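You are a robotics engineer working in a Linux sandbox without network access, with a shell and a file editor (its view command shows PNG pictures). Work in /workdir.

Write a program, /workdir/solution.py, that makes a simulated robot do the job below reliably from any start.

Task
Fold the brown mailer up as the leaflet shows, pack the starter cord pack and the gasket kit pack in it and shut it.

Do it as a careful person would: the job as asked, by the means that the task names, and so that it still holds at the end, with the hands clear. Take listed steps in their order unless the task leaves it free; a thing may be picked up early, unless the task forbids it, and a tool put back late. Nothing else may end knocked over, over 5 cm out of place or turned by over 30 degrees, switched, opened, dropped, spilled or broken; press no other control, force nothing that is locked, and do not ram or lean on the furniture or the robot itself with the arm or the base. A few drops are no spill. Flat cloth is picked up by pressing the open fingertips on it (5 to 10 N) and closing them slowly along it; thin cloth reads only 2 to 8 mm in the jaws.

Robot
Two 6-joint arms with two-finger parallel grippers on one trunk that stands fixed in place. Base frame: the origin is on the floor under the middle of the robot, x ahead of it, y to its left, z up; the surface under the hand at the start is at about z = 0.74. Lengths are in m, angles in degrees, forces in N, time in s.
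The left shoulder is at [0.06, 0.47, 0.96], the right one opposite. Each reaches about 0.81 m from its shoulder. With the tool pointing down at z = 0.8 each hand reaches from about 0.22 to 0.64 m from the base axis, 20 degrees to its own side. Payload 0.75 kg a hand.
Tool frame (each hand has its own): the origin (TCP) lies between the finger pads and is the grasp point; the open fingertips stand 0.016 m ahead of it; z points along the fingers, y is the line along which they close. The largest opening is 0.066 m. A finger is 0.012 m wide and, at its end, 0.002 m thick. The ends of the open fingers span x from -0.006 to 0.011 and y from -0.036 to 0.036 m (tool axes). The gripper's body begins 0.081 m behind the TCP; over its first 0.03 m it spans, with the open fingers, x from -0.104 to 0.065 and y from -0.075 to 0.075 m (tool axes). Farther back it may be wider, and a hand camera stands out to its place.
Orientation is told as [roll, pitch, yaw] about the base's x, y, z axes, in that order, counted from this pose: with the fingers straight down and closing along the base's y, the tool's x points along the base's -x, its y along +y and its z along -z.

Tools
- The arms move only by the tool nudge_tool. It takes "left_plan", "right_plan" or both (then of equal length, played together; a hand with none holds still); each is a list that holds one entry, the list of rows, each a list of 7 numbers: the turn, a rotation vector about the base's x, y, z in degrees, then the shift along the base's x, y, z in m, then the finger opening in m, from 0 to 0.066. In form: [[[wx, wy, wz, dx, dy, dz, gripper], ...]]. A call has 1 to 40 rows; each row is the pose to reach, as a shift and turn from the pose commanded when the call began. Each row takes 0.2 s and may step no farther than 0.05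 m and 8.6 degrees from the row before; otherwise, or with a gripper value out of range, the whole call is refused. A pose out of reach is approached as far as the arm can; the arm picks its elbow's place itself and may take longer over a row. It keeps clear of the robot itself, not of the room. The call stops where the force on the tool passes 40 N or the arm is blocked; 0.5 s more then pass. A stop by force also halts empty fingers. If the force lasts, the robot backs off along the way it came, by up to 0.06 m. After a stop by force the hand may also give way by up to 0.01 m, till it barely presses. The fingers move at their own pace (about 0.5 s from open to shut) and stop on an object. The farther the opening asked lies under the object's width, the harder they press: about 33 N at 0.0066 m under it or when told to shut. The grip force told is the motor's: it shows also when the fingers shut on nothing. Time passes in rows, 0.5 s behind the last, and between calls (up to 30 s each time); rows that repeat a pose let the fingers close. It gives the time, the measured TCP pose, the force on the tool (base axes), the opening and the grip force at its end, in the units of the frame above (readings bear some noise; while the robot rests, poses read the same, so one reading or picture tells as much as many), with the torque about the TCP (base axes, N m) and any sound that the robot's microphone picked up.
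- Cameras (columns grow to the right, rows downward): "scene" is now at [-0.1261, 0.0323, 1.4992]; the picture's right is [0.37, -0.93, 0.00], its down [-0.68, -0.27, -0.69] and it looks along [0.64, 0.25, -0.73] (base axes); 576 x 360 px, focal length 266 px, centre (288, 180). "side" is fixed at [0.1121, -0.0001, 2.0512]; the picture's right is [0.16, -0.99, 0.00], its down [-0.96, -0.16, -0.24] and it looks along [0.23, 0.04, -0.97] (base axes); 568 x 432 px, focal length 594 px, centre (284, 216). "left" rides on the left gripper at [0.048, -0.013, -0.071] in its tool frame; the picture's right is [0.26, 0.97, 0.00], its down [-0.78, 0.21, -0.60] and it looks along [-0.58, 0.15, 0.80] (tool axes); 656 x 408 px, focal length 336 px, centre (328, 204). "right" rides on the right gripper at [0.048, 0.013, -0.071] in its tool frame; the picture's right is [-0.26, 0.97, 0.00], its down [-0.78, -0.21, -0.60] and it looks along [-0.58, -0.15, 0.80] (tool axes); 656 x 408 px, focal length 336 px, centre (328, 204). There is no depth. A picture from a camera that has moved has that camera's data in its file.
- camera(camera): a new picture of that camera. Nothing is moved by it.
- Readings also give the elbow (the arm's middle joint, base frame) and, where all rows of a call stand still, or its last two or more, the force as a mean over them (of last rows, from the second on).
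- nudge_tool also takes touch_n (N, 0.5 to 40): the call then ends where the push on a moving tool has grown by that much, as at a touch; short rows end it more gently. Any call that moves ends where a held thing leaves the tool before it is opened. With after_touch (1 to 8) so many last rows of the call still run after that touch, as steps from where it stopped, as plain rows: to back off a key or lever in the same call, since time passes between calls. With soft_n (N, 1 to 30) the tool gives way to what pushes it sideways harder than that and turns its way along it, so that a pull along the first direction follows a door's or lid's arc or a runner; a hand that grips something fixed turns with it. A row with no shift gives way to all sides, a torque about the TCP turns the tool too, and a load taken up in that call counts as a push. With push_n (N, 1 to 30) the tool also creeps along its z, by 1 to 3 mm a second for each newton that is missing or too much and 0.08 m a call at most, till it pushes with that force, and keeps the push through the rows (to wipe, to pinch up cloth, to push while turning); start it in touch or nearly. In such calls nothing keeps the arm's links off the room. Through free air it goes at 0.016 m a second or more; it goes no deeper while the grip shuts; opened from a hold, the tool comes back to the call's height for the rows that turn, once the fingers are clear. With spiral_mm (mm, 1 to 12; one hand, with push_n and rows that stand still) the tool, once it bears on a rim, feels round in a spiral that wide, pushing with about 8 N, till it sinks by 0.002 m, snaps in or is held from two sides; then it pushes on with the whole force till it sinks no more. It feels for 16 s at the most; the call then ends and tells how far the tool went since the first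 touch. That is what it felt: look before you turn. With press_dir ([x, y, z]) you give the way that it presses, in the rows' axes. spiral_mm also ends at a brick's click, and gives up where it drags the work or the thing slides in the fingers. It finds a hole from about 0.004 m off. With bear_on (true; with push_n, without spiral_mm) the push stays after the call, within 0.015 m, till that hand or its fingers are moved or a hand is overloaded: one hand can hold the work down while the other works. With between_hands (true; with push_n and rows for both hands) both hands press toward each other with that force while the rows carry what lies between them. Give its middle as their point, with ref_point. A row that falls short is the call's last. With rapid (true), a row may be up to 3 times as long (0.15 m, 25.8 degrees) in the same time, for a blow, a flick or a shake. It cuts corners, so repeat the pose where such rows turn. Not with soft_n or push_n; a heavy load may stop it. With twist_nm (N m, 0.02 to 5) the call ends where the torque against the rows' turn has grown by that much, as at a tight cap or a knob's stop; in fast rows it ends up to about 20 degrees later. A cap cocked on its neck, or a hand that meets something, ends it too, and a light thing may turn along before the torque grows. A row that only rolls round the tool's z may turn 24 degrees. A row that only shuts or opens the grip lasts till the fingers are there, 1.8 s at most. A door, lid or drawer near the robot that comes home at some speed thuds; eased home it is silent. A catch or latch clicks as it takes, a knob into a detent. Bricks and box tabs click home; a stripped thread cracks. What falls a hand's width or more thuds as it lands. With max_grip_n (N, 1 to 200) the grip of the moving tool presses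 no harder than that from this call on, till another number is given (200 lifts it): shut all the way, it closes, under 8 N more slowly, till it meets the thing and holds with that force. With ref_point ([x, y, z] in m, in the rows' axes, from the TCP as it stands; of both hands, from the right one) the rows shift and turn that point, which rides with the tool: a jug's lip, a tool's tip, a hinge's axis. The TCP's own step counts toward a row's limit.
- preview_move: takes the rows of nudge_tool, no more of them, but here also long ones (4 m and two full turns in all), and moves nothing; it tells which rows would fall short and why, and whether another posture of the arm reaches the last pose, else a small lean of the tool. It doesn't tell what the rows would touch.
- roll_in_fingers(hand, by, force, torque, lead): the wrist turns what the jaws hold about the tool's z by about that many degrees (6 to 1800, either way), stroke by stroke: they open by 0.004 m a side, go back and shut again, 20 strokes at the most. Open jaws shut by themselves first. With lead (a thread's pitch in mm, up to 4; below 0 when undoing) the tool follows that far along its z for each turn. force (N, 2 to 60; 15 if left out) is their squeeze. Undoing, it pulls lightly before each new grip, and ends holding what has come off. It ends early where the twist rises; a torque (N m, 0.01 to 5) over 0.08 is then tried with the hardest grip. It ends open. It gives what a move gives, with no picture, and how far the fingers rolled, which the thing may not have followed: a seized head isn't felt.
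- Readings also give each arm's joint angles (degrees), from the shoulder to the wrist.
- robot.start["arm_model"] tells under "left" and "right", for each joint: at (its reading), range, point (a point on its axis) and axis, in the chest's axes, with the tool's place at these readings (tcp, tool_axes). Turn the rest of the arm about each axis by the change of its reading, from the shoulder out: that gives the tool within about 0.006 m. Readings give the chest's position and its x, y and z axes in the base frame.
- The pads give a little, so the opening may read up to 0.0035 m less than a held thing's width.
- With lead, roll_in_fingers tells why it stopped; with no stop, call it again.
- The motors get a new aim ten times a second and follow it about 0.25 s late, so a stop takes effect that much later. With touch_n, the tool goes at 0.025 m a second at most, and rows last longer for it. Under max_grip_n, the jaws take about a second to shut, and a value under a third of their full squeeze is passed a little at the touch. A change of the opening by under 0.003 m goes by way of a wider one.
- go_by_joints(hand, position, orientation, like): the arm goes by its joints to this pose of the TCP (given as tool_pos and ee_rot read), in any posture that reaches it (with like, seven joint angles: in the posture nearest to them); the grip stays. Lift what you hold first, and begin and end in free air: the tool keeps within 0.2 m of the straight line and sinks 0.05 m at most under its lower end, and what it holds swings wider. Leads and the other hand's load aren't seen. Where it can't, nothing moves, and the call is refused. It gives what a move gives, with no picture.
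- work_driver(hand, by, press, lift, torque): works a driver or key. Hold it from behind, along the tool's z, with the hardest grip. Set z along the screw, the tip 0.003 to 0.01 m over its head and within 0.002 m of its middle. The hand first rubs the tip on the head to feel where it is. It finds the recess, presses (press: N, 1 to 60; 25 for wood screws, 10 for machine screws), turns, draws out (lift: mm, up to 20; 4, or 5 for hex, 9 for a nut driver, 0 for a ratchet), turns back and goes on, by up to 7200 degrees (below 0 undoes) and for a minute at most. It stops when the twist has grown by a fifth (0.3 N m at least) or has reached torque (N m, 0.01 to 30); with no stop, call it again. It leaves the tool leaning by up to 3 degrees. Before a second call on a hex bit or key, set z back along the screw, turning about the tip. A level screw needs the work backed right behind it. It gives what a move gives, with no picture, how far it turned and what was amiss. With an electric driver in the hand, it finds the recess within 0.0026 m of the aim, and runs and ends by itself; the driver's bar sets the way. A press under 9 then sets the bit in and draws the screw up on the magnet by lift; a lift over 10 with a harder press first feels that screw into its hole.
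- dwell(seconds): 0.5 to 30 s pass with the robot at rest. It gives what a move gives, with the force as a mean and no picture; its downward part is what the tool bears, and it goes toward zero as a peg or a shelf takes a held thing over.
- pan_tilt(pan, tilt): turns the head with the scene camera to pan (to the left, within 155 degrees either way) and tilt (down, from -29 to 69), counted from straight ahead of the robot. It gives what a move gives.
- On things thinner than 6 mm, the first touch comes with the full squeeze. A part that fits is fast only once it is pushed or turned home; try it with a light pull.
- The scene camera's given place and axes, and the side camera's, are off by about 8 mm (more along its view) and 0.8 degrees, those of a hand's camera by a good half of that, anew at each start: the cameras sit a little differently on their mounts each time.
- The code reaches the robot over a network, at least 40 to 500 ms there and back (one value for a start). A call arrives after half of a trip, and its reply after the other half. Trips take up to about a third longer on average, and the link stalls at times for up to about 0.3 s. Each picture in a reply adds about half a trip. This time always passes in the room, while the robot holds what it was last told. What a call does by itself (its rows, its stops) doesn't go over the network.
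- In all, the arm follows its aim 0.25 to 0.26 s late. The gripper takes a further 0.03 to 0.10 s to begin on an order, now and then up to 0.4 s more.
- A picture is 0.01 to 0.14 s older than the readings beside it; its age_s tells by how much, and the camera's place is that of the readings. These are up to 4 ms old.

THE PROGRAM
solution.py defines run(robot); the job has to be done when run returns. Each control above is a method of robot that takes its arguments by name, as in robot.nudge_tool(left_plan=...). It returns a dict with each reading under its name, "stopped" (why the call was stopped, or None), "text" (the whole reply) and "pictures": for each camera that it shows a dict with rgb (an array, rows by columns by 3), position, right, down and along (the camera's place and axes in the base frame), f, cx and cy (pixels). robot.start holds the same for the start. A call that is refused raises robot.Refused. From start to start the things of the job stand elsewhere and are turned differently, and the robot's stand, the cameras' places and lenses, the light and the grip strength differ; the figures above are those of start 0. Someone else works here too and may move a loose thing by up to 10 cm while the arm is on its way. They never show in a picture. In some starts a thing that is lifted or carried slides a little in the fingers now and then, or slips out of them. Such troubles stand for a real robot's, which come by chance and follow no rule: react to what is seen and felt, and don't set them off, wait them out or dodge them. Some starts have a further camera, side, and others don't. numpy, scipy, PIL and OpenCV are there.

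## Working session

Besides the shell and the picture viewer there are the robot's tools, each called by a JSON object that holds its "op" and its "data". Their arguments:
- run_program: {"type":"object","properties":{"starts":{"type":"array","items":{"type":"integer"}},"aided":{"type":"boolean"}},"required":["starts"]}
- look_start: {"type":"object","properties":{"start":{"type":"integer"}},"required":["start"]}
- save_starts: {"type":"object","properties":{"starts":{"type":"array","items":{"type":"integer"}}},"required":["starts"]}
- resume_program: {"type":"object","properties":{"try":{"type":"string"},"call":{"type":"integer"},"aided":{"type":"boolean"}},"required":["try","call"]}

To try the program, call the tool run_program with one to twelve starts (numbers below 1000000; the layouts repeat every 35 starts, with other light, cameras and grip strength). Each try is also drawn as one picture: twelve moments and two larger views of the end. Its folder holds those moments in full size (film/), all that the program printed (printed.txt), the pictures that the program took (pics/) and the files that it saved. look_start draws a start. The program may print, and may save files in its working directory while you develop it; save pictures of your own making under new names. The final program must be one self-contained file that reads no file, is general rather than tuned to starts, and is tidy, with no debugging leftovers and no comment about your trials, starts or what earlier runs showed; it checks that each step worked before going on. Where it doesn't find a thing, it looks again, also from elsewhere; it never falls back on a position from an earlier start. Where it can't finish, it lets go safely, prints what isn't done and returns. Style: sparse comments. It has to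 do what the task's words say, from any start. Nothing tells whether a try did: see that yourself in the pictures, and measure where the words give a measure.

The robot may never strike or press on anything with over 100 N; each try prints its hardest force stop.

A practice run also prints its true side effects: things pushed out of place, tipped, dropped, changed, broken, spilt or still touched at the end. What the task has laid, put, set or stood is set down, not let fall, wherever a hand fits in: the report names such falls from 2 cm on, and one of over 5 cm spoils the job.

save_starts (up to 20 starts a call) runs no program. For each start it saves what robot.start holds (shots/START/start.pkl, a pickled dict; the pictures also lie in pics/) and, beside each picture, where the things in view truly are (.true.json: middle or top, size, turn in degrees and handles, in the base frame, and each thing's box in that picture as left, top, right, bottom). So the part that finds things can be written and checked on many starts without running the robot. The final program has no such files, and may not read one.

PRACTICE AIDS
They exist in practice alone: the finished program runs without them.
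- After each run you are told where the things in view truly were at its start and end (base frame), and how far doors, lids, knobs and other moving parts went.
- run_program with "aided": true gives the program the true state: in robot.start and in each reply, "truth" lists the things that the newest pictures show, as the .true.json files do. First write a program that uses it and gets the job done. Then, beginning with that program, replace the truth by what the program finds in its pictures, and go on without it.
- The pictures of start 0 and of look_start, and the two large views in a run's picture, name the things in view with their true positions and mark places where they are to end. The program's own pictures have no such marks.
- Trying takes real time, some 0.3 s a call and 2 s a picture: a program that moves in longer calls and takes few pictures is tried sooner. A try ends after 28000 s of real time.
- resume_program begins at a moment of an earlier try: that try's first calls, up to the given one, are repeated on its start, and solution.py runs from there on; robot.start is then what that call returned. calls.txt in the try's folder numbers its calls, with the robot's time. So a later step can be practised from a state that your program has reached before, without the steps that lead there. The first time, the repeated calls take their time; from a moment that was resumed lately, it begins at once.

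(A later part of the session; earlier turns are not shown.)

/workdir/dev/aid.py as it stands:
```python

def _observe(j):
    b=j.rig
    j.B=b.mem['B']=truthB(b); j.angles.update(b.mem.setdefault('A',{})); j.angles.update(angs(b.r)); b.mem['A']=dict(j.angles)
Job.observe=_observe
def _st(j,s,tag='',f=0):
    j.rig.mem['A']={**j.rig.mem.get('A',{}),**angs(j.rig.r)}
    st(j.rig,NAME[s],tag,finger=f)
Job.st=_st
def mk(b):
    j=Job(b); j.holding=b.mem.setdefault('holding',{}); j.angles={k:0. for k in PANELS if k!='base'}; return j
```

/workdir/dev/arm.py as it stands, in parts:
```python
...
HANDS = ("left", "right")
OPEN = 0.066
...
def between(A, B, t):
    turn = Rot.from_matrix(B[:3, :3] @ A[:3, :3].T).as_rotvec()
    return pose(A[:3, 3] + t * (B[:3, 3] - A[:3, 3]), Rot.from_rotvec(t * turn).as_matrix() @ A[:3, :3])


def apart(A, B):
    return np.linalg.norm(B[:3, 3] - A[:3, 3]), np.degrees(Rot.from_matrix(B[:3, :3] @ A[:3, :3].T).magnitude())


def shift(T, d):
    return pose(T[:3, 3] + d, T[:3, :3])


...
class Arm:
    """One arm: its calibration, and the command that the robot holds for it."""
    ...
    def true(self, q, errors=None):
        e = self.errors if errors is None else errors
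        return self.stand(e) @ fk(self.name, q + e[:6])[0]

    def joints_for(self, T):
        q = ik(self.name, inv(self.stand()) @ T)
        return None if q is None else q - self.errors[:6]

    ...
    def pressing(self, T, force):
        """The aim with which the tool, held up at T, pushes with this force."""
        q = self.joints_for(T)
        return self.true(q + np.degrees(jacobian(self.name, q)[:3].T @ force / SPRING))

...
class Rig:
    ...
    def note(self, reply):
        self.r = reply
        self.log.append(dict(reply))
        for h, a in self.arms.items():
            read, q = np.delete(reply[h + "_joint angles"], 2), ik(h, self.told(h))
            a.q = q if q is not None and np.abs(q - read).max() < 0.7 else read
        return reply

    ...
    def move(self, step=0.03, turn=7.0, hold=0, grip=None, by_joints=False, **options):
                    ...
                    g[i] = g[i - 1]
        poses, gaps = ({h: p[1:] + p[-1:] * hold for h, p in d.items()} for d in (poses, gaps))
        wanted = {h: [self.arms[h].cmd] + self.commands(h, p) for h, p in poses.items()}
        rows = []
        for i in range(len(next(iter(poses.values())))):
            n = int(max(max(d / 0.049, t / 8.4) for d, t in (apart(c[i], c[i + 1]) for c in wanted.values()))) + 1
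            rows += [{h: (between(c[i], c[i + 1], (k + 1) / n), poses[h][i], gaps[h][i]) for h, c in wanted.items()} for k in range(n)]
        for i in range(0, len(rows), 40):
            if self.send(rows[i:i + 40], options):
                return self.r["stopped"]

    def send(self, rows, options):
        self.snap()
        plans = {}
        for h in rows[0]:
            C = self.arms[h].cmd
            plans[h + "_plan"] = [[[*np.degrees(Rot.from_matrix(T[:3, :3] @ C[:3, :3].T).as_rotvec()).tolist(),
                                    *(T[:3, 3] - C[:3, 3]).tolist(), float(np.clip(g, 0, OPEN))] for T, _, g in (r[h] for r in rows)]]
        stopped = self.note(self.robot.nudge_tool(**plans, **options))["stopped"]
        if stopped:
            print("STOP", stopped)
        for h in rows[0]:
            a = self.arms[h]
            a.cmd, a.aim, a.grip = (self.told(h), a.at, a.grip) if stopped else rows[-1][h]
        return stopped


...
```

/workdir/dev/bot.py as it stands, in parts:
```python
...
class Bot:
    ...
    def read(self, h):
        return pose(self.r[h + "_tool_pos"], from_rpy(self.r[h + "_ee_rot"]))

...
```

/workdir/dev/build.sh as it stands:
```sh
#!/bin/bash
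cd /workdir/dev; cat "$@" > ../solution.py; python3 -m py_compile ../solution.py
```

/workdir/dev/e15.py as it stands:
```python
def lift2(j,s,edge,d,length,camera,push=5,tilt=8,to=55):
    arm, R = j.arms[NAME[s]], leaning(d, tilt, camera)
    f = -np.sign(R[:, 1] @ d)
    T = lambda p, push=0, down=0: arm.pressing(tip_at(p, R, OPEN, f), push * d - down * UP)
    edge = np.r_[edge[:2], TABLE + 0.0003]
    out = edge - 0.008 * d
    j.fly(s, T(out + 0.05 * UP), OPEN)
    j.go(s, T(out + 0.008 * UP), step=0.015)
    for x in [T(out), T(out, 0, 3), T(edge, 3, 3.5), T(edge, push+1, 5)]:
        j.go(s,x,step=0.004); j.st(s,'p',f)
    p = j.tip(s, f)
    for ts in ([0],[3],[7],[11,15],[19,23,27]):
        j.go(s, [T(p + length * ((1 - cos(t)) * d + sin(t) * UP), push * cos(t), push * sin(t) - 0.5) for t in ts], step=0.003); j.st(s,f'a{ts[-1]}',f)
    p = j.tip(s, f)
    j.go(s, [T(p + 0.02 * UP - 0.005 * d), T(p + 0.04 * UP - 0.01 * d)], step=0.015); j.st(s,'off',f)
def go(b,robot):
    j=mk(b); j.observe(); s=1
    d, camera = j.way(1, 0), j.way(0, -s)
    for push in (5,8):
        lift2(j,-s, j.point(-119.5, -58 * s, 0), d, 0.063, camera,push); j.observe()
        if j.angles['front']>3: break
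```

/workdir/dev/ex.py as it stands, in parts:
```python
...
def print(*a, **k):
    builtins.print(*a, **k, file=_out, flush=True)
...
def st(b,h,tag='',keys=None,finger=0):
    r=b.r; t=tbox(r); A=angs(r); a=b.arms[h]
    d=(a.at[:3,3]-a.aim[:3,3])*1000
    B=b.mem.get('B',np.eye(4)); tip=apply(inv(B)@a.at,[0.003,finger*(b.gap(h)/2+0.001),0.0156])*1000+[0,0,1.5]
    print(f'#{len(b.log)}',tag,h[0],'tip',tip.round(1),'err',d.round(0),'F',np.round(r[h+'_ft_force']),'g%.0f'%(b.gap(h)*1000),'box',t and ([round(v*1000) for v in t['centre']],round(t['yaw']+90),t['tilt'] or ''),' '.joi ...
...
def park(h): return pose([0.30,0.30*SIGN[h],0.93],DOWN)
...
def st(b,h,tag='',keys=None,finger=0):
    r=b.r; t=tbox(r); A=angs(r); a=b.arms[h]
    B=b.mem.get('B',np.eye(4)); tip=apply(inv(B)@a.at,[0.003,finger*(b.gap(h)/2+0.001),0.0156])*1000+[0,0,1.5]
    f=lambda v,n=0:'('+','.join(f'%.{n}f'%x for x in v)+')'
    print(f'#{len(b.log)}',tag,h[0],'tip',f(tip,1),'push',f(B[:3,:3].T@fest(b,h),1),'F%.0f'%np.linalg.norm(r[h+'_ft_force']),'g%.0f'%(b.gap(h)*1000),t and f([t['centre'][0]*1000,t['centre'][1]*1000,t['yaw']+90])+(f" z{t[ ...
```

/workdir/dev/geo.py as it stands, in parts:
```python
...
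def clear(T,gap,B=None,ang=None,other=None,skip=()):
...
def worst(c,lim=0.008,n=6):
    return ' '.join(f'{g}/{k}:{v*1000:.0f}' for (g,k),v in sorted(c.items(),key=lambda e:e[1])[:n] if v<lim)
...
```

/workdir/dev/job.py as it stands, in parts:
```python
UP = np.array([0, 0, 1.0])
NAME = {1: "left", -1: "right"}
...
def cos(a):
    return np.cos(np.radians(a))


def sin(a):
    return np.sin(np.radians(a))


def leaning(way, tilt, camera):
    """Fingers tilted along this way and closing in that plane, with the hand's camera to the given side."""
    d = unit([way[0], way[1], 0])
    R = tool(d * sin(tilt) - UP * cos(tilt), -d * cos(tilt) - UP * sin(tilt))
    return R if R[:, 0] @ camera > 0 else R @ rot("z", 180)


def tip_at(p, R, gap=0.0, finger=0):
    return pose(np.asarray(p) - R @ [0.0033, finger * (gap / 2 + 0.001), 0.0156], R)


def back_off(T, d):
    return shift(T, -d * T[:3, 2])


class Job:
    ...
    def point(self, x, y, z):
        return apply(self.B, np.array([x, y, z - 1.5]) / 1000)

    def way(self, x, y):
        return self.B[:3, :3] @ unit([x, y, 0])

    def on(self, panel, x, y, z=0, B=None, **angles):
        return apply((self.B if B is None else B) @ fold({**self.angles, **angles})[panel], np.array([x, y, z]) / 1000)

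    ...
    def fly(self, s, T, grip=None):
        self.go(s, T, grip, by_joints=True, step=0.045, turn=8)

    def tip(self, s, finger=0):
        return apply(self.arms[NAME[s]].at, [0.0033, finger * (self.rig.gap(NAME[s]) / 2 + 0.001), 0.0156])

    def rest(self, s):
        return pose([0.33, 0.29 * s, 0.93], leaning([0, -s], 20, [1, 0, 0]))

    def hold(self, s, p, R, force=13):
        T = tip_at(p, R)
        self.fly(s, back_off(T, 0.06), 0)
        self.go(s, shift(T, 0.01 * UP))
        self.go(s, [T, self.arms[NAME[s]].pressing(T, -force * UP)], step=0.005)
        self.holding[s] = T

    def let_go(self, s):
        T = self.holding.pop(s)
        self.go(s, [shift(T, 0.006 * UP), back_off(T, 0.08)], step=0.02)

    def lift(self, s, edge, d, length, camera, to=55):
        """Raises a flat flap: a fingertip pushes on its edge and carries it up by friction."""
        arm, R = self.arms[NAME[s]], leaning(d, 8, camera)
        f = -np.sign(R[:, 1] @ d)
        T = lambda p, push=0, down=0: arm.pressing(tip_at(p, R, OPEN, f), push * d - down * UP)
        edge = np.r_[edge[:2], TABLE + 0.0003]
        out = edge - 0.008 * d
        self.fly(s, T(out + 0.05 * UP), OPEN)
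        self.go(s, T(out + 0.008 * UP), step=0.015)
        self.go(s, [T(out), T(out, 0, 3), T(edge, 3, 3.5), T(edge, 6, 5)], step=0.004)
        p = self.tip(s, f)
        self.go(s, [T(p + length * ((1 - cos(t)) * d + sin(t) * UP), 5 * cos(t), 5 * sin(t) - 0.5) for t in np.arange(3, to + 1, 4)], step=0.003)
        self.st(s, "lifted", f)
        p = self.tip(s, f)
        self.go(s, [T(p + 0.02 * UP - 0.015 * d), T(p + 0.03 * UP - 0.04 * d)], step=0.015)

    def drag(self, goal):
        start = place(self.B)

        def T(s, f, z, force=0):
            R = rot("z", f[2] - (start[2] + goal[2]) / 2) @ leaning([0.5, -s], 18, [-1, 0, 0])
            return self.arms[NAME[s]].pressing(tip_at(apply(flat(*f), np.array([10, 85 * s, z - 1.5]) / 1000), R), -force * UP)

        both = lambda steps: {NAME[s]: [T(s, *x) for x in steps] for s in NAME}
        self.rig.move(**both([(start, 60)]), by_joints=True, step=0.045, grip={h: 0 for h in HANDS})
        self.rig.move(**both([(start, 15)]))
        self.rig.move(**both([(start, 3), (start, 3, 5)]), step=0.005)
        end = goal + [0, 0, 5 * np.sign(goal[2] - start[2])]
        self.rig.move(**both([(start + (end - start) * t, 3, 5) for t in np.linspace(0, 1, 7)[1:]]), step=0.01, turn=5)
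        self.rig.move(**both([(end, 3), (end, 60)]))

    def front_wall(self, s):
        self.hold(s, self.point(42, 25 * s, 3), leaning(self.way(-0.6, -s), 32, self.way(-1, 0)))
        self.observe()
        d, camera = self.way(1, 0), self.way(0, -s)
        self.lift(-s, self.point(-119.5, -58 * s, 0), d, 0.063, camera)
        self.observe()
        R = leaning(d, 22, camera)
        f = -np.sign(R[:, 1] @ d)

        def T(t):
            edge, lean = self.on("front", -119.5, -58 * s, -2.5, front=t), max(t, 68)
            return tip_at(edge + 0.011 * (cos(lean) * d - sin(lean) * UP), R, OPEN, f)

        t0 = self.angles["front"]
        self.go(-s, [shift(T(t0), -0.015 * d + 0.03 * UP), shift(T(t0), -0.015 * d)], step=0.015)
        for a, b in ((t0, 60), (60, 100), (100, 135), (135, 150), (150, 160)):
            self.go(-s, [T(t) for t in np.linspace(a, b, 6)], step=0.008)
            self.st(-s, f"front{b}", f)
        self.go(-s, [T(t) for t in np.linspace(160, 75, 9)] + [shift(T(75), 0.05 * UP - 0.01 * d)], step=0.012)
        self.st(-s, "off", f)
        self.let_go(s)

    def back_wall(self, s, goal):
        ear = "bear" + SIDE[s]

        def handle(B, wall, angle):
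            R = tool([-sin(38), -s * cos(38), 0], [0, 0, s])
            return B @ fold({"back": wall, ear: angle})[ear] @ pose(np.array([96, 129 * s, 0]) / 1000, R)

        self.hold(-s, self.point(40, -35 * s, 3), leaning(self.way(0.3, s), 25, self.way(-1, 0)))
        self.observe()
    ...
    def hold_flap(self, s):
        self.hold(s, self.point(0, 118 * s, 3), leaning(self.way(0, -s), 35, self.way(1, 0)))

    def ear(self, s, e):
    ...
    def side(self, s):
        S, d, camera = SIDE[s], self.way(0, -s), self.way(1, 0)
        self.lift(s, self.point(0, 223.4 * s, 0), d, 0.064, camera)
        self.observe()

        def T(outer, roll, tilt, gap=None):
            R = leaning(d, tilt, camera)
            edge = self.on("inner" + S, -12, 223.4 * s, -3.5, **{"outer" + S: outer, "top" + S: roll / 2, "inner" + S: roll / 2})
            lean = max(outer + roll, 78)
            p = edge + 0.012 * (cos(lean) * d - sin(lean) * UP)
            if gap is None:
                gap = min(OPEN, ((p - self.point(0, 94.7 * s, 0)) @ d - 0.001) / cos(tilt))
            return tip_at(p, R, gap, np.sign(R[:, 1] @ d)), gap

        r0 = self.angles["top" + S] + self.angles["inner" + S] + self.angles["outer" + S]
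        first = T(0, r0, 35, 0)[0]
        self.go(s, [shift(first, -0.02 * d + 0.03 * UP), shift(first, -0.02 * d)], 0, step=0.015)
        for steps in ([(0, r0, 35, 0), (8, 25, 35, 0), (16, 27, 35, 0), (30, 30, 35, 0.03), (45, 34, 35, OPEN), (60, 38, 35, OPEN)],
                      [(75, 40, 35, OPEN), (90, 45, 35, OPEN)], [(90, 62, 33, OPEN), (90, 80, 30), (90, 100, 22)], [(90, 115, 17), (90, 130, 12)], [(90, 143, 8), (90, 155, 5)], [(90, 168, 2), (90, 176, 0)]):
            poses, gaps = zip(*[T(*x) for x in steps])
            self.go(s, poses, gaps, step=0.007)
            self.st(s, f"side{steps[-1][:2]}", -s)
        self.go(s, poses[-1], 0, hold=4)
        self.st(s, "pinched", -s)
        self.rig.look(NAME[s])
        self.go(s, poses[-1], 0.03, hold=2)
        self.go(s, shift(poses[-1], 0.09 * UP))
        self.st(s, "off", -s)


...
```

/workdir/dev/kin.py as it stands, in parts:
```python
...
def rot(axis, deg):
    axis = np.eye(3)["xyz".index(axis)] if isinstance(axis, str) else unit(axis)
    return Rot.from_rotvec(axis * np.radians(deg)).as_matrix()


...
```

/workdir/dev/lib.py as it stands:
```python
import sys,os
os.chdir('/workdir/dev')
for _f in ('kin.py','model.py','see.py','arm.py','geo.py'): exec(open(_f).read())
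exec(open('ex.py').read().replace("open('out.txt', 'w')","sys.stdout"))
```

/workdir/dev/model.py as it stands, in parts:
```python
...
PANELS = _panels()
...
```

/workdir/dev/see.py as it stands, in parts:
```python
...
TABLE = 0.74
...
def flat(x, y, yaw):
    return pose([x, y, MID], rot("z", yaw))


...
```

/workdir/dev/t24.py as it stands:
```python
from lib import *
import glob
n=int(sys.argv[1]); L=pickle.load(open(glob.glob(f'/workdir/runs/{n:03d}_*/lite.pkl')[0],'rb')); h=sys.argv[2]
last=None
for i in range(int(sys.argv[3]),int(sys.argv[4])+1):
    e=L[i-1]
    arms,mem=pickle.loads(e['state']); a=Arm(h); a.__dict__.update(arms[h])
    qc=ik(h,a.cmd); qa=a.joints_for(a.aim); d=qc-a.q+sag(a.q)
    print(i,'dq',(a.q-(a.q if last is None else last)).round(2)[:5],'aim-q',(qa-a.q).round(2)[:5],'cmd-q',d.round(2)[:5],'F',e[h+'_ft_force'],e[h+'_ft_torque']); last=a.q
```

```bash
cd /workdir/dev; python3 t24.py 28 left 21 33; python3 t24.py 11 left 54 71
```

```text
21 dq [0. 0. 0. 0. 0.] aim-q [-0.15  0.24 -0.03 -0.14  0.1 ] cmd-q [-0.3   1.25  0.45  0.03 -0.14] F [1.0, -2.3, 3.8] [-0.27, 0.14, -0.3]
22 dq [0. 0. 0. 0. 0.] aim-q [-0.15  0.24 -0.03 -0.14  0.1 ] cmd-q [-0.3   1.25  0.45  0.03 -0.14] F [1.0, -2.3, 3.8] [-0.27, 0.14, -0.3]
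23 dq [0. 0. 0. 0. 0.] aim-q [-0.15  0.24 -0.03 -0.14  0.1 ] cmd-q [-0.3   1.25  0.45  0.03 -0.14] F [1.0, -2.3, 3.8] [-0.27, 0.14, -0.3]
24 dq [-0.05  0.07  0.04 -0.12 -0.02] aim-q [-0.1   0.17 -0.07 -0.02  0.12] cmd-q [-0.25  1.18  0.41  0.15 -0.12] F [-0.5, -0.9, 4.7] [-0.14, 0.1, -0.02]
25 dq [-0.04  0.    0.03 -0.01  0.01] aim-q [-0.07  0.16 -0.1  -0.01  0.11] cmd-q [-0.22  1.18  0.38  0.16 -0.13] F [-0.8, -0.4, 6.3] [-0.03, -0.11, 0.03]
26 dq [0. 0. 0. 0. 0.] aim-q [-0.07  0.16 -0.1  -0.01  0.11] cmd-q [-0.22  1.18  0.38  0.16 -0.13] F [-0.8, -0.4, 6.3] [-0.03, -0.11, 0.03]
27 dq [  6.48 -12.25  15.02  13.46 -22.66] aim-q [-0.06  0.11 -0.08 -0.09 -0.19] cmd-q [ 0.09 -0.92  0.4   0.08 -0.43] F [8.1, -4.7, -5.0] [-0.28, 0.4, -0.17]
28 dq [ 0.5   0.07  4.8  24.17 -1.59] aim-q [-0.12  0.08 -0.09 -0.12 -0.03] cmd-q [-0.27  1.1   0.39  0.05  0.21] F [0.6, -2.7, 5.0] [0.0, 0.22, 0.13]
29 dq [-4.2   5.14 -5.93 -5.7   8.75] aim-q [-0.12 -0.03 -0.01 -0.26 -0.1 ] cmd-q [-0.27  0.99 -0.49 -0.43  0.14] F [-9.7, 2.4, 7.4] [0.15, 0.23, 0.16]
30 dq [  0.28   1.19  -9.4  -18.37  -1.68] aim-q [-0.24 -0.09  0.38  0.24 -0.01] cmd-q [-0.09 -1.1  -0.09  0.07 -0.25] F [-2.9, 1.9, -4.9] [-0.36, 0.34, -0.12]
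31 dq [  3.94  -2.56   3.36  10.74 -11.37] aim-q [-0.25  0.49 -0.1  -0.68 -0.3 ] cmd-q [-0.1  -0.53  0.38 -0.51 -0.54] F [7.8, -5.0, -0.9] [-0.21, 0.56, -0.14]
32 dq [ 6.05 -1.58  9.07 48.35 -4.57] aim-q [ 0.42  0.82  0.78  0.9  -0.07] cmd-q [0.57 1.83 1.26 1.07 0.17] F [6.7, -3.4, 9.9] [-0.12, 0.6, 0.05]
33 dq [0. 0. 0. 0. 0.] aim-q [ 0.42  0.82  0.78  0.9  -0.07] cmd-q [0.57 1.83 1.26 1.07 0.17] F [6.7, -3.4, 9.9] [-0.12, 0.6, 0.05]
54 dq [0. 0. 0. 0. 0.] aim-q [ 0.58  0.58 -0.23  0.02 -0.05] cmd-q [ 0.73  1.59 -0.71 -0.15 -0.29] F [-7.4, 6.5, 3.4] [-0.17, 0.11, -0.07]
55 dq [ 0.86  0.12 -0.41  0.25  0.47] aim-q [ 0.47  0.25 -0.15  0.31  0.41] cmd-q [ 0.62 -0.77 -0.63  0.48  0.65] F [-2.2, 6.7, -5.4] [0.15, -0.04, 0.02]
56 dq [-0.12 -0.38 -0.1  -0.67  0.34] aim-q [ 0.6  -0.27 -0.09  0.37  0.4 ] cmd-q [ 0.75 -1.29 -0.57  0.2   0.64] F [-2.6, 5.6, -6.6] [0.31, -0.11, 0.19]
57 dq [ 0.09 -0.51 -0.08 -0.44  0.09] aim-q [ 0.58 -0.43  0.01 -0.03  0.32] cmd-q [ 0.73 -1.45 -0.41 -0.2   0.56] F [3.7, 3.1, -7.5] [0.26, 0.05, 0.12]
58 dq [ 0.32 -1.41 -0.14 -1.98  0.04] aim-q [ 0.53 -0.22 -0.02  0.26  0.23] cmd-q [ 0.68 -1.24 -0.5   0.09  0.38] F [-0.2, 4.2, -6.5] [0.15, -0.04, 0.06]
59 dq [ 0.77 -1.12 -0.51 -1.61  0.05] aim-q [ 0.2  -0.1   0.04  0.2   0.08] cmd-q [ 0.35 -1.11 -0.44  0.03  0.06] F [-1.2, 0.2, -6.2] [0.06, -0.12, 0.19]
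60 dq [-3.67 -1.34  3.89  0.26  0.86] aim-q [ 0.02 -0.06  0.02 -0.04 -0.1 ] cmd-q [-0.13 -1.08  0.5  -0.08  0.14] F [6.9, -5.2, -7.9] [0.1, -0.05, 0.2]
61 dq [ 4.06  5.3  -5.01  3.34 -2.63] aim-q [ 0.2   0.09 -0.35 -0.18  0.12] cmd-q [ 0.35  1.11 -0.83 -0.35 -0.12] F [-8.1, 5.1, 4.1] [-0.16, 0.13, -0.09]
62 dq [ 0.93 -2.14 -0.87 -4.09  0.17] aim-q [ 0.01 -0.56 -0.13 -0.54 -0.05] cmd-q [ 0.16 -1.58 -0.62 -0.71 -0.29] F [-1.9, 2.0, -7.3] [-0.18, 0.08, -0.08]
63 dq [-0.9   1.67  1.06  3.47  0.17] aim-q [-0.09 -0.19 -0.11 -0.21 -0.04] cmd-q [-0.24  0.83  0.37 -0.04  0.2 ] F [2.2, -2.2, 3.2] [0.2, -0.14, 0.1]
64 dq [ 2.18 -2.44 -2.88 -6.31 -0.91] aim-q [ 0.19 -0.18 -0.38 -0.36  0.23] cmd-q [ 0.34 -0.74 -0.87 -0.53 -0.01] F [-2.0, 3.2, -5.6] [-0.05, 0.09, -0.2]
65 dq [-2.51  2.75  2.81  6.37  1.26] aim-q [ 0.18 -0.03 -0.04  0.37 -0.4 ] cmd-q [ 0.03  0.99  0.44  0.54 -0.19] F [1.1, -1.1, 3.4] [0.21, -0.11, 0.1]
66 dq [ 4.1  -2.25 -5.49 -8.8  -2.04] aim-q [-0.06 -0.06  0.14  0.55  0.48] cmd-q [ 0.09  0.96 -0.34  0.38  0.24] F [-7.5, 8.2, 3.7] [-0.11, 0.15, -0.11]
67 dq [-3.86  2.23  5.52  9.21  1.74] aim-q [-0.06 -0.01 -0.07 -0.05 -0.1 ] cmd-q [-0.21  1.01  0.41  0.12  0.11] F [2.3, -3.1, 3.1] [0.06, -0.02, 0.0]
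68 dq [ 5.06 -1.17 -7.4  -9.58 -2.36] aim-q [ 0.07  0.21 -0.29  0.09  0.46] cmd-q [ 0.22  1.23 -0.77 -0.08  0.22] F [-8.2, 8.4, 3.8] [-0.07, 0.12, -0.16]
69 dq [-5.14  1.11  7.45  9.66  2.29] aim-q [ 0.02  0.06 -0.11 -0.12 -0.03] cmd-q [-0.13  1.08  0.37  0.05  0.18] F [2.9, -3.1, 2.4] [0.14, -0.1, 0.07]
70 dq [  6.56   1.58 -10.68  -9.51  -2.59] aim-q [ 0.28  0.4  -0.24  0.24 -0.24] cmd-q [ 0.43  1.42 -0.72  0.41 -0.48] F [-6.3, 7.3, 5.7] [0.04, 0.12, -0.22]
71 dq [-6.54 -1.56 10.73  9.26  2.52] aim-q [ 0.01  0.04 -0.17  0.13  0.04] cmd-q [-0.14  1.06  0.31  0.3   0.25] F [1.3, -1.3, 3.6] [0.18, -0.12, 0.08]
```

```bash
cd /workdir/dev; python3 - <<'E'
s=open('e15.py').read()
s=s[:s.index('def go(')]+'''def go(b,robot):
    j=mk(b); j.observe(); s=1
    T=j.holding[1]; j.go(1,j.arms['left'].pressing(T,-24*UP),step=0.005); j.st(1,'hold')
    d, camera = j.way(1, 0), j.way(0, -s)
    for push in (5,8):
        lift2(j,-s, j.point(-119.5, -40 * s, 0), d, 0.063, camera,push); j.observe()
        if j.angles['front']>3: break
'''
s=s.replace("[19,23,27]):","[19,23,27],[31,35,39],[43,47,51,55]):")
open('e15.py','w').write(s)
E
./build.sh kin.py model.py see.py arm.py ex.py job.py aid.py e15.py; echo "29 12" > resume.txt
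```

```text
(no output)
```

{"op": "resume_program", "data": {"try": "029_start4", "call": 12, "aided": true}}

```text
start 4: the program crashed; ended at 35 s after 8 calls; force stops 1, the hardest at 40 N; side effects: none; picture: runs/031_start4/film.png
truly, at the start (base frame, m): brown mailer middle [0.304, -0.021, 0.741], turned -88.0 degrees; starter cord pack middle [0.364, 0.355, 0.749], turned -8.0 degrees; brown mailer inside top [0.308, -0.021, 0.743], turned -88.0 degrees; gasket kit pack middle [0.498, -0.245, 0.749], turned 27.0 degrees; brown mailer left back ear middle [0.386, 0.097, 0.741], turned to 0.0 degrees (shut 90.0, open 0.0); brown mailer left inner wall middle [0.296, 0.173, 0.741], turned to 0.0 degrees (shut 90.0, open 0.0); brown mailer left wall top middle [0.297, 0.139, 0.741], turned to 0.0 degrees (shut 90.0, open 0.0); brown mailer left outer wall middle [0.299, 0.104, 0.741], turned to -0.0 degrees (shut 90.0, open 0.0); brown mailer left lid wing middle [0.474, 0.091, 0.741], turned to 0.0 degrees (shut 90.0, open 0.0); brown mailer right outer wall middle [0.309, -0.146, 0.741], turned to -0.0 degrees (shut 90.0, open 0.0); brown mailer right front ear middle [0.222, -0.14, 0.741], turned to -0.0 degrees (shut 90.0, open 0.0); brown mailer left front ear middle [0.213, 0.09, 0.741], turned to -0.0 degrees (shut 90.0, open 0.0); brown mailer front wall middle [0.217, -0.025, 0.741], turned to 0.0 degrees (shut 90.0, open 0.0); brown mailer back wall middle [0.392, -0.017, 0.741], turned to -0.0 degrees (shut 90.0, open 0.0); brown mailer right wall top middle [0.311, -0.181, 0.741], turned to 0.0 degrees (shut 90.0, open 0.0); brown mailer right back ear middle [0.396, -0.132, 0.741], turned to 0.0 degrees (shut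 90.0, open 0.0)
truly, at the end (base frame, m): brown mailer middle [0.328, 0.023, 0.741], turned -56.0 degrees; starter cord pack middle [0.364, 0.355, 0.749], turned -8.0 degrees; brown mailer inside top [0.331, 0.025, 0.743], turned -56.0 degrees; gasket kit pack middle [0.498, -0.245, 0.749], turned 27.0 degrees; brown mailer front wall middle [0.256, -0.027, 0.742], turned to 0.2 degrees (shut 90.0, open 0.0); brown mailer back wall middle [0.401, 0.072, 0.742], turned to 0.1 degrees (shut 90.0, open 0.0); brown mailer right front ear middle [0.321, -0.121, 0.742], turned to 0.1 degrees (shut 90.0, open 0.0); brown mailer left back ear middle [0.335, 0.166, 0.742], turned to 0.1 degrees (shut 90.0, open 0.0); brown mailer left outer wall middle [0.258, 0.126, 0.742], turned to 0.7 degrees (shut 90.0, open 0.0); brown mailer right outer wall middle [0.398, -0.081, 0.742], turned to 0.2 degrees (shut 90.0, open 0.0); brown mailer lid middle [0.472, 0.121, 0.742], turned to -0.2 degrees (shut 90.0, open 0.0); brown mailer left wall top middle [0.238, 0.155, 0.742], turned to 0.0 degrees (shut 90.0, open 0.0); brown mailer left lid wing middle [0.414, 0.208, 0.742], turned to 0.1 degrees (shut 90.0, open 0.0); brown mailer right wall top middle [0.418, -0.11, 0.742], turned to -0.1 degrees (shut 90.0, open 0.0); brown mailer right back ear middle [0.464, -0.024, 0.742], turned to 0.2 degrees (shut 90.0, open 0.0); brown mailer left front ear middle [0.192, 0.069, 0.742], turned to 0.0 degrees (shut 90.0, open 0.0)
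truly, parts that move: brown mailer left back ear turns from 90 (shut) to 0 (open) degrees: 0 at the start, 0 to 0.1 on the way, 0.1 at the end; brown mailer left inner wall turns from 90 (shut) to 0 (open) degrees: 0 at the start, 0 to 0 on the way, 0 at the end; brown mailer left wall top turns from 90 (shut) to 0 (open) degrees: 0 at the start, 0 to 0 on the way, 0 at the end; brown mailer left outer wall turns from 90 (shut) to 0 (open) degrees: -0 at the start, -0 to 0.7 on the way, 0.7 at the end; brown mailer left lid wing turns from 90 (shut) to 0 (open) degrees: 0 at the start, 0 to 0.1 on the way, 0.1 at the end; brown mailer right outer wall turns from 90 (shut) to 0 (open) degrees: -0 at the start, -0 to 0.2 on the way, 0.2 at the end; brown mailer right front ear turns from 90 (shut) to 0 (open) degrees: -0 at the start, -0 to 0.1 on the way, 0.1 at the end; brown mailer left front ear turns from 90 (shut) to 0 (open) degrees: -0 at the start, -0 to -0 on the way, 0 at the end
Traceback (most recent call last):
  File "solution.py", line 529, in run
    try: go(b,robot)
         ~~^^^^^^^^^
  File "solution.py", line 790, in go
    lift2(j,-s, j.point(-119.5, -40 * s, 0), d, 0.063, camera,push); j.observe()
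    ~~~~~^^^^^^^^^^^^^^^^^^^^^^^^^^^^^^^^^^^^^^^^^^^^^^^^^^^^^^^^^^
  File "solution.py", line 782, in lift2
    j.go(s, [T(p + length * ((1 - cos(t)) * d + sin(t) * UP), push * cos(t), push * sin(t) - 0.5) for t in ts], step=0.003); j.st(s,f'a{ts[-1]}',f)
    ~~~~^^^^^^^^^^^^^^^^^^^^^^^^^^^^^^^^^^^^^^^^^^^^^^^^^^^^^^^^^^^^^^^^^^^^^^^^^^^^^^^^^^^^^^^^^^^^^^^^^^^^^^^^^^^^^^^^^^^
  File "solution.py", line 596, in go
    raise Failed(f"the {h} hand was stopped")
<run_path>.Failed: the right hand was stopped
```

```bash
cat $(ls -d /workdir/runs/* | tail -1)/out.txt
```

```text
resumed 29 12 20.9 21.3
#13 hold l tip (43.4,24.0,3.0) push (0.6,3.7,-20.6) F30 g0 (328,19,34)  
#16 p r tip (-127.0,-38.8,1.1) push (0.2,-0.1,-1.0) F5 g66 (327,19,34)  
#17 p r tip (-127.7,-39.3,-0.3) push (-0.1,-0.5,-1.9) F12 g65 (327,19,34)  
#18 p r tip (-119.7,-40.7,-0.2) push (2.9,0.3,-3.0) F20 g66 (327,19,34)  
#19 p r tip (-119.1,-40.7,-0.3) push (5.3,0.2,-4.0) F23 g66 (327,20,34)  
STOP stopped in row 2 (left hand): the force on the tool passed its limit at 40 N (the readings are from after the stop); the commanded pose is now the measured one
```

```bash
cd /workdir/dev
cat > fake.py <<'E'
from lib import *
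exec(open('job.py').read())
from scipy.spatial import cKDTree
class Fake:
    def __init__(s):
        s.arms={h:Arm(h) for h in HANDS}; s.mem={}; s.r={}; s.job=None; s.box=False; s.skip=()
        for h in HANDS: s.jump(h,park(h))
        s.reset()
    def reset(s): s.w={}; s.lo={}; s.hi={}; s.bad=0
    def jump(s,h,T): a=s.arms[h]; a.aim=a.cmd=T; a.q=a.joints_for(T)
    def gap(s,h): return max(s.arms[h].grip,0.002)
    def look(s,*a): pass
    def move(s,step=0.03,turn=7,hold=0,grip=None,by_joints=False,**o):
        ways={h:o[h] for h in HANDS if h in o}; ways={h:[w] if isinstance(w,np.ndarray) else list(w) for h,w in ways.items()}
        for k in range(len(next(iter(ways.values())))):
            A={h:s.arms[h].aim for h in ways}
            n=max(1,int(max(max(apart(A[h],w[k])[0]/0.03,apart(A[h],w[k])[1]/20) for h,w in ways.items())))
            for t in (np.arange(n)+1)/n:
                for h,w in ways.items():
                    a=s.arms[h]; qa,qb=a.joints_for(A[h]),a.joints_for(w[k])
                    T=a.true(qa+(qb-qa)*t) if by_joints and qa is not None and qb is not None else between(A[h],w[k],t)
                    g=(grip or {}).get(h,a.grip); a.grip=g if np.isscalar(g) else g[k]
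                    a.aim=T; q=a.joints_for(T)
                    if q is None: s.bad+=1; continue
                    a.q=q; s.lo[h]=np.minimum(s.lo.get(h,q),q); s.hi[h]=np.maximum(s.hi.get(h,q),q)
                for h in ways:
                    a=s.arms[h]; o2=s.arms['left' if h=='right' else 'right']
                    c=clear(a.aim,a.grip,s.job.B if s.box else None,s.job.angles,other=(o2.aim,o2.grip),skip=s.skip)
                    for (g,kk),v in c.items():
                        if kk!='table' or g[0]!='f': s.w[h[0]+':'+g,kk]=min(v,s.w.get((h[0]+':'+g,kk),1))
    def report(s,tag):
        print(tag,'UNREACH'*bool(s.bad),' '.join(f"{h[0]}:q3>{s.lo[h][2]:.0f} q4 {s.lo[h][3]:.0f}..{s.hi[h][3]:.0f} q5 {s.lo[h][4]:.0f}..{s.hi[h][4]:.0f} q6 {s.lo[h][5]:.0f}..{s.hi[h][5]:.0f}" for h in s.lo),'|',worst(s.w,0.025,5)); s.reset()
Job.observe=lambda j:None
Job.st=lambda j,s,tag='',f=0:j.rig.report(tag)
def fk_job(x,y,yaw,**A):
    b=Fake(); j=Job(b); b.job=j; j.B=flat(x,y,yaw); j.angles={k:0. for k in PANELS if k!='base'}; j.angles.update(A); return j
E
python3 - <<'E'
s=open('job.py').read()
a=s.index('    def hold(self'); b=s.index('    def let_go')
s=s[:a]+'''    def hold(self, s, p, R, against=(0, 0, 0), force=14):
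        T = tip_at(p, R)
        self.fly(s, back_off(T, 0.06), 0)
        self.go(s, shift(T, 0.01 * UP))
        self.go(s, [T] + [self.arms[NAME[s]].pressing(T, k * np.asarray(against) - force * UP) for k in (0, 1)], step=0.005)
        self.holding[s] = T

'''+s[b:]
a=s.index('    def lift(self'); b=s.index('    def drag')
s=s[:a]+'''    def lift(self, s, edge, d, length, camera, to=55, push=5):
        """Raises a flat flap: a fingertip pushes on its edge and carries it up by friction."""
        arm, R = self.arms[NAME[s]], leaning(d, 8, camera)
        f = -np.sign(R[:, 1] @ d)
        T = lambda p, push=0, down=0: arm.pressing(tip_at(p, R, OPEN, f), push * d - down * UP)
        edge = np.r_[edge[:2], TABLE + 0.0003]
        out = edge - 0.008 * d
        self.fly(s, T(out + 0.05 * UP), OPEN)
        self.go(s, T(out + 0.008 * UP), step=0.015)
        self.go(s, [T(out), T(out, 0, 3), T(edge, 3, 3.5), T(edge, push + 1, 5)], step=0.004)
        self.st(s, "pushed", f)
        p = self.tip(s, f)
        self.go(s, [T(p + length * ((1 - cos(t)) * d + sin(t) * UP), push * cos(t), push * sin(t) - 0.5) for t in np.arange(3, to + 1, 4)], step=0.003)
        self.st(s, "lifted", f)
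        return R, f

    def leave(self, s, d):
        T = self.arms[NAME[s]].at
        self.go(s, [shift(T, 0.02 * UP - 0.015 * d), shift(T, 0.03 * UP - 0.04 * d)], step=0.015)

'''+s[b:]
a=s.index('    def front_wall'); b=s.index('    def back_wall')
s=s[:a]+'''    def front_wall(self, s):
        d = self.way(1, 0)
        self.hold(s, self.point(42, 12 * s, 3), leaning(self.way(-0.6, -s), 32, -d), -3 * d)
        self.observe()
        R, f = self.lift(-s, self.point(-119.5, -52 * s, 0), d, 0.063, self.way(0, s), 60, 6)

        def T(t):
            edge, lean = self.on("front", -119.5, -52 * s, -2.5, front=t), max(t, 82)
            gap = np.interp(t, [80, 130], [OPEN, 0.03])
            return tip_at(edge + 0.012 * (cos(lean) * d - sin(lean) * UP), R, gap, f), gap

        for a, b in ((62, 70), (70, 100), (100, 135), (135, 150), (150, 162), (162, 75)):
            self.go(-s, *zip(*[T(t) for t in np.linspace(a, b, 6)]), step=0.008)
            self.st(-s, f"front{b}", f)
        self.go(-s, shift(T(75)[0], 0.05 * UP - 0.01 * d))
        self.st(-s, "off", f)
        self.let_go(s)

'''+s[b:]
s=s.replace('''self.way(-1, 0))
        self.observe()
        H = handle''','''self.way(-1, 0))
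        self.leave(s, self.way(0, -s))
        self.observe()
        H = handle''')
s=s.replace('''0.064, camera)
''','''0.064, camera)
        self.leave(s, d)
''')
open('job.py','w').write(s)
s=open('arm.py').read()
s=s.replace('''        stopped = self.note(self.robot.nudge_tool(**plans, **options))["stopped"]
''','''        reply = self.note(self.robot.nudge_tool(**plans, **options))
        stopped = reply["stopped"] or next((line for line in reply["text"].splitlines() if "out of reach" in line), None)
''').replace('''            if self.send(rows[i:i + 40], options):
                return self.r["stopped"]''','''            if stopped := self.send(rows[i:i + 40], options):
                return stopped''')
open('arm.py','w').write(s)
E
cat > t25.py <<'E'
from fake import *
j=fk_job(.33,.02,35); j.front_wall(1); j.back_wall(1,np.array([.38,0,0.]))
E
python3 t25.py
```

```text
pushed  l:q3>103 q4 6..58 q5 24..59 q6 -1..31 r:q3>100 q4 -6..-1 q5 36..61 q6 46..121 | l:body/table:20 r:body/plate:23
lifted  r:q3>90 q4 -6..-5 q5 37..49 q6 117..120 | 
front70  r:q3>90 q4 -5..-4 q5 47..49 q6 117..117 | 
front100  r:q3>83 q4 -4..-4 q5 49..52 q6 115..117 | 
front135  r:q3>78 q4 -4..-4 q5 52..53 q6 114..115 | r:cam/other:16
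front150  r:q3>76 q4 -4..-4 q5 53..53 q6 114..114 | r:cam/other:8 r:f+/other:24
front162  r:q3>74 q4 -4..-4 q5 52..53 q6 114..114 | r:cam/other:1 r:f+/other:19 r:body/other:23
front75  r:q3>74 q4 -4..-4 q5 50..53 q6 114..116 | r:cam/other:1 r:f+/other:19 r:body/other:23
off  r:q3>88 q4 -4..-4 q5 56..56 q6 116..116 | 
pushed  l:q3>103 q4 2..56 q5 24..38 q6 1..81 r:q3>68 q4 7..29 q5 50..55 q6 13..82 | 
lifted  l:q3>103 q4 1..2 q5 31..40 q6 82..82 | 
gripped  l:q3>107 q4 1..79 q5 41..56 q6 82..165 | l:body/table:11 l:cam/table:24
back90  r:q3>68 q4 23..28 q5 50..56 q6 -170..14 l:q3>123 q4 86..126 q5 30..45 q6 26..147 | l:d405/table:8 l:body/table:21
back135  l:q3>117 q4 105..115 q5 31..38 q6 -24..21 | l:d405/table:7 l:body/table:24
back152  l:q3>117 q4 115..141 q5 31..32 q6 -62..-27 | l:body/table:14
return  l:q3>105 q4 86..126 q5 31..44 q6 -44..34 | l:d405/table:7 l:body/table:19
off  l:q3>105 q4 79..86 q5 44..48 q6 34..36 | l:d405/table:7
```

```bash
cd /workdir/dev; python3 - <<'E'
s=open('job.py').read()
s=s.replace("return tip_at(edge + 0.012 * (cos(lean) * d - sin(lean) * UP), R, gap, f), gap","return tip_at(edge + 0.012 * (cos(lean) * d - sin(lean) * UP), rot(d, s * np.interp(t, [80, 140], [0, 16])) @ R, gap, f), gap")
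s=s.replace("leaning([0, -s], 20, [1, 0, 0]))","leaning([0, -s], 20, [-1, 0, 0]))")
open('job.py','w').write(s)
E
python3 t25.py | head -8; cat > e16.py <<'E'
def go(b,robot):
    j=mk(b); j.observe()
    j.front_wall(1); j.observe()
    j.back_wall(1,np.array([0.38,0,0.])); b.look('side'); j.observe()
    j.hold_flap(-1); j.observe()
    j.ear(1,1); j.observe(); j.ear(1,-1); j.observe()
    j.side(1)
E
./build.sh kin.py model.py see.py arm.py ex.py job.py aid.py e16.py; echo "29 9" > resume.txt
```

```text
pushed  l:q3>103 q4 6..58 q5 24..59 q6 -1..31 r:q3>100 q4 -6..-1 q5 36..61 q6 46..121 | l:body/table:20 r:body/plate:23
lifted  r:q3>90 q4 -6..-5 q5 37..49 q6 117..120 | 
front70  r:q3>90 q4 -5..-4 q5 47..49 q6 117..117 | 
front100  r:q3>86 q4 -4..3 q5 49..50 q6 110..117 | 
front135  r:q3>85 q4 3..16 q5 45..49 q6 97..110 | 
front150  r:q3>83 q4 16..19 q5 45..45 q6 95..97 | 
front162  r:q3>81 q4 19..19 q5 45..45 q6 94..95 | 
front75  r:q3>81 q4 -4..19 q5 45..50 q6 94..116 | Traceback (most recent call last):
  File "/workdir/dev/t25.py", line 2, in <module>
    j=fk_job(.33,.02,35); j.front_wall(1); j.back_wall(1,np.array([.38,0,0.]))
                          ~~~~~~~~~~~~^^^
  File "<string>", line 120, in front_wall
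  File "/workdir/dev/fake.py", line 34, in <lambda>
    Job.st=lambda j,s,tag='',f=0:j.rig.report(tag)
                                 ~~~~~~~~~~~~^^^^^
  File "/workdir/dev/fake.py", line 32, in report
    print(tag,'UNREACH'*bool(s.bad),' '.join(f"{h[0]}:q3>{s.lo[h][2]:.0f} q4 {s.lo[h][3]:.0f}..{s.hi[h][3]:.0f} q5 {s.lo[h][4]:.0f}..{s.hi[h][4]:.0f} q6 {s.lo[h][5]:.0f}..{s.hi[h][5]:.0f}" for h in s.lo),'|',worst(s.w,0.025,5)); s.reset()
    ~~~~~^^^^^^^^^^^^^^^^^^^^^^^^^^^^^^^^^^^^^^^^^^^^^^^^^^^^^^^^^^^^^^^^^^^^^^^^^^^^^^^^^^^^^^^^^^^^^^^^^^^^^^^^^^^^^^^^^^^^^^^^^^^^^^^^^^^^^^^^^^^^^^^^^^^^^^^^^^^^^^^^^^^^^^^^^^^^^^^^^^^^^^^^^^^^^^^^^^^^^^^^^^^^^^^^^^^^^^^^^^
  File "<string>", line 5, in print
BrokenPipeError: [Errno 32] Broken pipe
Exception ignored on flushing sys.stdout:
BrokenPipeError: [Errno 32] Broken pipe
```

{"op": "resume_program", "data": {"try": "029_start4", "call": 9, "aided": true}}

```text
start 4: the program crashed; ended at 143 s after 47 calls; force stops 1, the hardest at 52 N; side effects: mailer right side is still touched; picture: runs/032_start4/film.png
truly, at the start (base frame, m): brown mailer middle [0.304, -0.021, 0.741], turned -88.0 degrees; starter cord pack middle [0.364, 0.355, 0.749], turned -8.0 degrees; brown mailer inside top [0.308, -0.021, 0.743], turned -88.0 degrees; gasket kit pack middle [0.498, -0.245, 0.749], turned 27.0 degrees; brown mailer left back ear middle [0.386, 0.097, 0.741], turned to 0.0 degrees (shut 90.0, open 0.0); brown mailer left inner wall middle [0.296, 0.173, 0.741], turned to 0.0 degrees (shut 90.0, open 0.0); brown mailer left wall top middle [0.297, 0.139, 0.741], turned to 0.0 degrees (shut 90.0, open 0.0); brown mailer left outer wall middle [0.299, 0.104, 0.741], turned to -0.0 degrees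 (shut 90.0, open 0.0); brown mailer left lid wing middle [0.474, 0.091, 0.741], turned to 0.0 degrees (shut 90.0, open 0.0); brown mailer right outer wall middle [0.309, -0.146, 0.741], turned to -0.0 degrees (shut 90.0, open 0.0); brown mailer right front ear middle [0.222, -0.14, 0.741], turned to -0.0 degrees (shut 90.0, open 0.0); brown mailer left front ear middle [0.213, 0.09, 0.741], turned to -0.0 degrees (shut 90.0, open 0.0); brown mailer front wall middle [0.217, -0.025, 0.741], turned to 0.0 degrees (shut 90.0, open 0.0); brown mailer back wall middle [0.392, -0.017, 0.741], turned to -0.0 degrees (shut 90.0, open 0.0); brown mailer right wall top middle [0.311, -0.181, 0.741], turned to 0.0 degrees (shut 90.0, open 0.0); brown mailer right back ear middle [0.396, -0.132, 0.741], turned to 0.0 degrees (shut 90.0, open 0.0)
truly, at the end (base frame, m): brown mailer middle [0.365, 0.011, 0.741], turned -96.0 degrees; starter cord pack middle [0.364, 0.355, 0.749], turned -8.0 degrees; brown mailer inside top [0.369, 0.011, 0.743], turned -96.0 degrees; gasket kit pack middle [0.498, -0.245, 0.749], turned 27.0 degrees; brown mailer right outer wall middle [0.351, -0.113, 0.741], turned to -0.0 degrees (shut 90.0, open 0.0); brown mailer right wall top middle [0.347, -0.147, 0.742], turned to 0.3 degrees (shut 90.0, open 0.0); brown mailer left front ear middle [0.292, 0.135, 0.744], turned to 1.3 degrees (shut 90.0, open 0.0); brown mailer right inner wall middle [0.343, -0.181, 0.742], turned to -0.1 degrees (shut 90.0, open 0.0); brown mailer right back ear middle [0.42, -0.11, 0.769], turned to -2.3 degrees (shut 90.0, open 0.0); brown mailer left wall top middle [0.383, 0.17, 0.742], turned to 0.8 degrees (shut 90.0, open 0.0); brown mailer left inner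 wall middle [0.386, 0.204, 0.743], turned to 0.4 degrees (shut 90.0, open 0.0); brown mailer right front ear middle [0.266, -0.093, 0.743], turned to 0.1 degrees (shut 90.0, open 0.0); brown mailer left outer wall middle [0.379, 0.136, 0.742], turned to 0.3 degrees (shut 90.0, open 0.0); brown mailer right lid wing middle [0.453, -0.104, 0.852], turned to 0.1 degrees (shut 90.0, open 0.0); brown mailer left back ear middle [0.421, 0.104, 0.778], turned to 71.8 degrees (shut 90.0, open 0.0); brown mailer back wall middle [0.433, 0.004, 0.771], turned to 68.4 degrees (shut 90.0, open 0.0)
truly, parts that move: brown mailer left back ear turns from 90 (shut) to 0 (open) degrees: 0 at the start, -22.4 to 141.4 on the way, 71.8 at the end; brown mailer left inner wall turns from 90 (shut) to 0 (open) degrees: 0 at the start, 0 to 0.4 on the way, 0.4 at the end; brown mailer left wall top turns from 90 (shut) to 0 (open) degrees: 0 at the start, 0 to 3.3 on the way, 0.8 at the end; brown mailer left outer wall turns from 90 (shut) to 0 (open) degrees: -0 at the start, -0 to 1.9 on the way, 0.3 at the end; brown mailer left lid wing turns from 90 (shut) to 0 (open) degrees: 0 at the start, 0 to 0.1 on the way, 0.1 at the end; brown mailer right outer wall turns from 90 (shut) to 0 (open) degrees: -0 at the start, -0 to 0.6 on the way, -0 at the end; brown mailer right front ear turns from 90 (shut) to 0 (open) degrees: -0 at the start, -0 to 0.1 on the way, 0.1 at the end; brown mailer left front ear turns from 90 (shut) to 0 (open) degrees: -0 at the start, -0 to 1.3 on the way, 1.3 at the end
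Traceback (most recent call last):
  File "solution.py", line 530, in run
    try: go(b,robot)
         ~~^^^^^^^^^
  File "solution.py", line 778, in go
    j.ear(1,1); j.observe(); j.ear(1,-1); j.observe()
                             ~~~~~^^^^^^
  File "solution.py", line 721, in ear
    self.go(s, [shift(T(t0), 0.025 * self.way(0, s)), T(t0)], step=0.015)
    ~~~~~~~^^^^^^^^^^^^^^^^^^^^^^^^^^^^^^^^^^^^^^^^^^^^^^^^^^^^^^^^^^^^^^
  File "solution.py", line 597, in go
    raise Failed(f"the {h} hand was stopped")
<run_path>.Failed: the left hand was stopped
```

```bash
cat $(ls -d /workdir/runs/* | tail -1)/out.txt
```

```text
resumed 29 9 15.5 15.7
#15 pushed r tip (-119.5,-53.2,-0.5) push (6.4,0.2,-3.9) F26 g66 (326,20,34)  
#16 lifted r tip (-87.3,-55.9,50.2) push (0.5,0.3,-0.4) F13 g66 (327,20,35) front=2 
#17 front70 r tip (-79.7,-52.0,46.9) push (-0.0,-0.3,1.1) F14 g66 (327,20,35) front=2 
#18 front100 r tip (-49.6,-52.3,52.2) push (-0.3,-0.0,0.1) F9 g52 (327,20,35) front=2 
#19 front135 r tip (-22.2,-52.6,39.9) push (0.5,0.4,-0.8) F13 g30 (327,20,35) front=2 
#20 front150 r tip (-14.4,-52.3,30.1) push (1.4,0.7,-1.7) F14 g30 (327,20,35) front=2 
#21 front162 r tip (-8.7,-52.8,19.6) push (0.2,0.3,-0.2) F14 g30 (327,20,35) front=2 
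#22 front75 r tip (-74.5,-52.9,47.8) push (-0.4,0.0,1.9) F15 g66 (327,20,35) front=2 
#23 off r tip (-86.9,-51.1,96.7) push (0.8,-0.7,2.3) F11 g66 (327,20,35) front=2 
#30 pushed l tip (82.3,139.9,0.1) push (-0.4,-4.6,-3.3) F21 g66 (325,18,35) front=3 
#31 lifted l tip (82.6,118.7,41.9) push (-0.3,-3.3,-3.5) F18 g66 (326,16,34) bearL=52 front=3 
#35 gripped l tip (90.3,104.1,21.0) push (-0.3,1.9,0.6) F6 g2 (326,16,34) bearL=49 front=3 
#38 back90 l tip (110.2,64.4,36.2) push (1.1,-0.2,-1.5) F13 g2 (348,9,11) back=88 bearL=3 front=3 
#39 back135 l tip (128.7,35.5,32.4) push (0.3,-1.9,-1.9) F5 g2 (369,7,-3) back=133 bearL=-19 front=3 
#40 back152 l tip (126.2,33.1,31.4) push (0.6,-4.0,-4.9) F10 g2 (369,5,-4) z742 t1 back=143 bearL=-22 front=3 
#41 return l tip (145.8,24.5,36.4) push (-0.6,0.4,-1.3) F10 g2 (366,10,-9) z755 t6 back=101 bearL=1 fearL=1 front=4 outerL=2 topL=3 
#43 off l tip (167.8,64.3,68.8) push (0.1,4.9,3.5) F12 g40 (364,12,-6) back=75 bearL=4 fearL=1 front=4 topL=1 
#51 bearL90 l tip (17.5,98.3,24.2) push (1.5,-2.8,-0.5) F13 g0 (364,11,-6) back=74 bearL=83 bearR=-2 fearL=1 topL=1 
#52 bearL148 l tip (32.9,57.0,22.3) push (4.3,-4.6,-4.0) F12 g0 (364,11,-6) back=70 bearL=141 bearR=-2 fearL=1 topL=1 
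#54 off l tip (26.4,169.7,61.6) push (0.6,-0.2,1.1) F12 g0 (364,11,-6) bearL=72 bearR=-2 fearL=1 topL=1 
STOP stopped in row 5 (left hand): the force on the tool passed its limit at 52 N (the readings are from after the stop); the commanded pose is now the measured one
```

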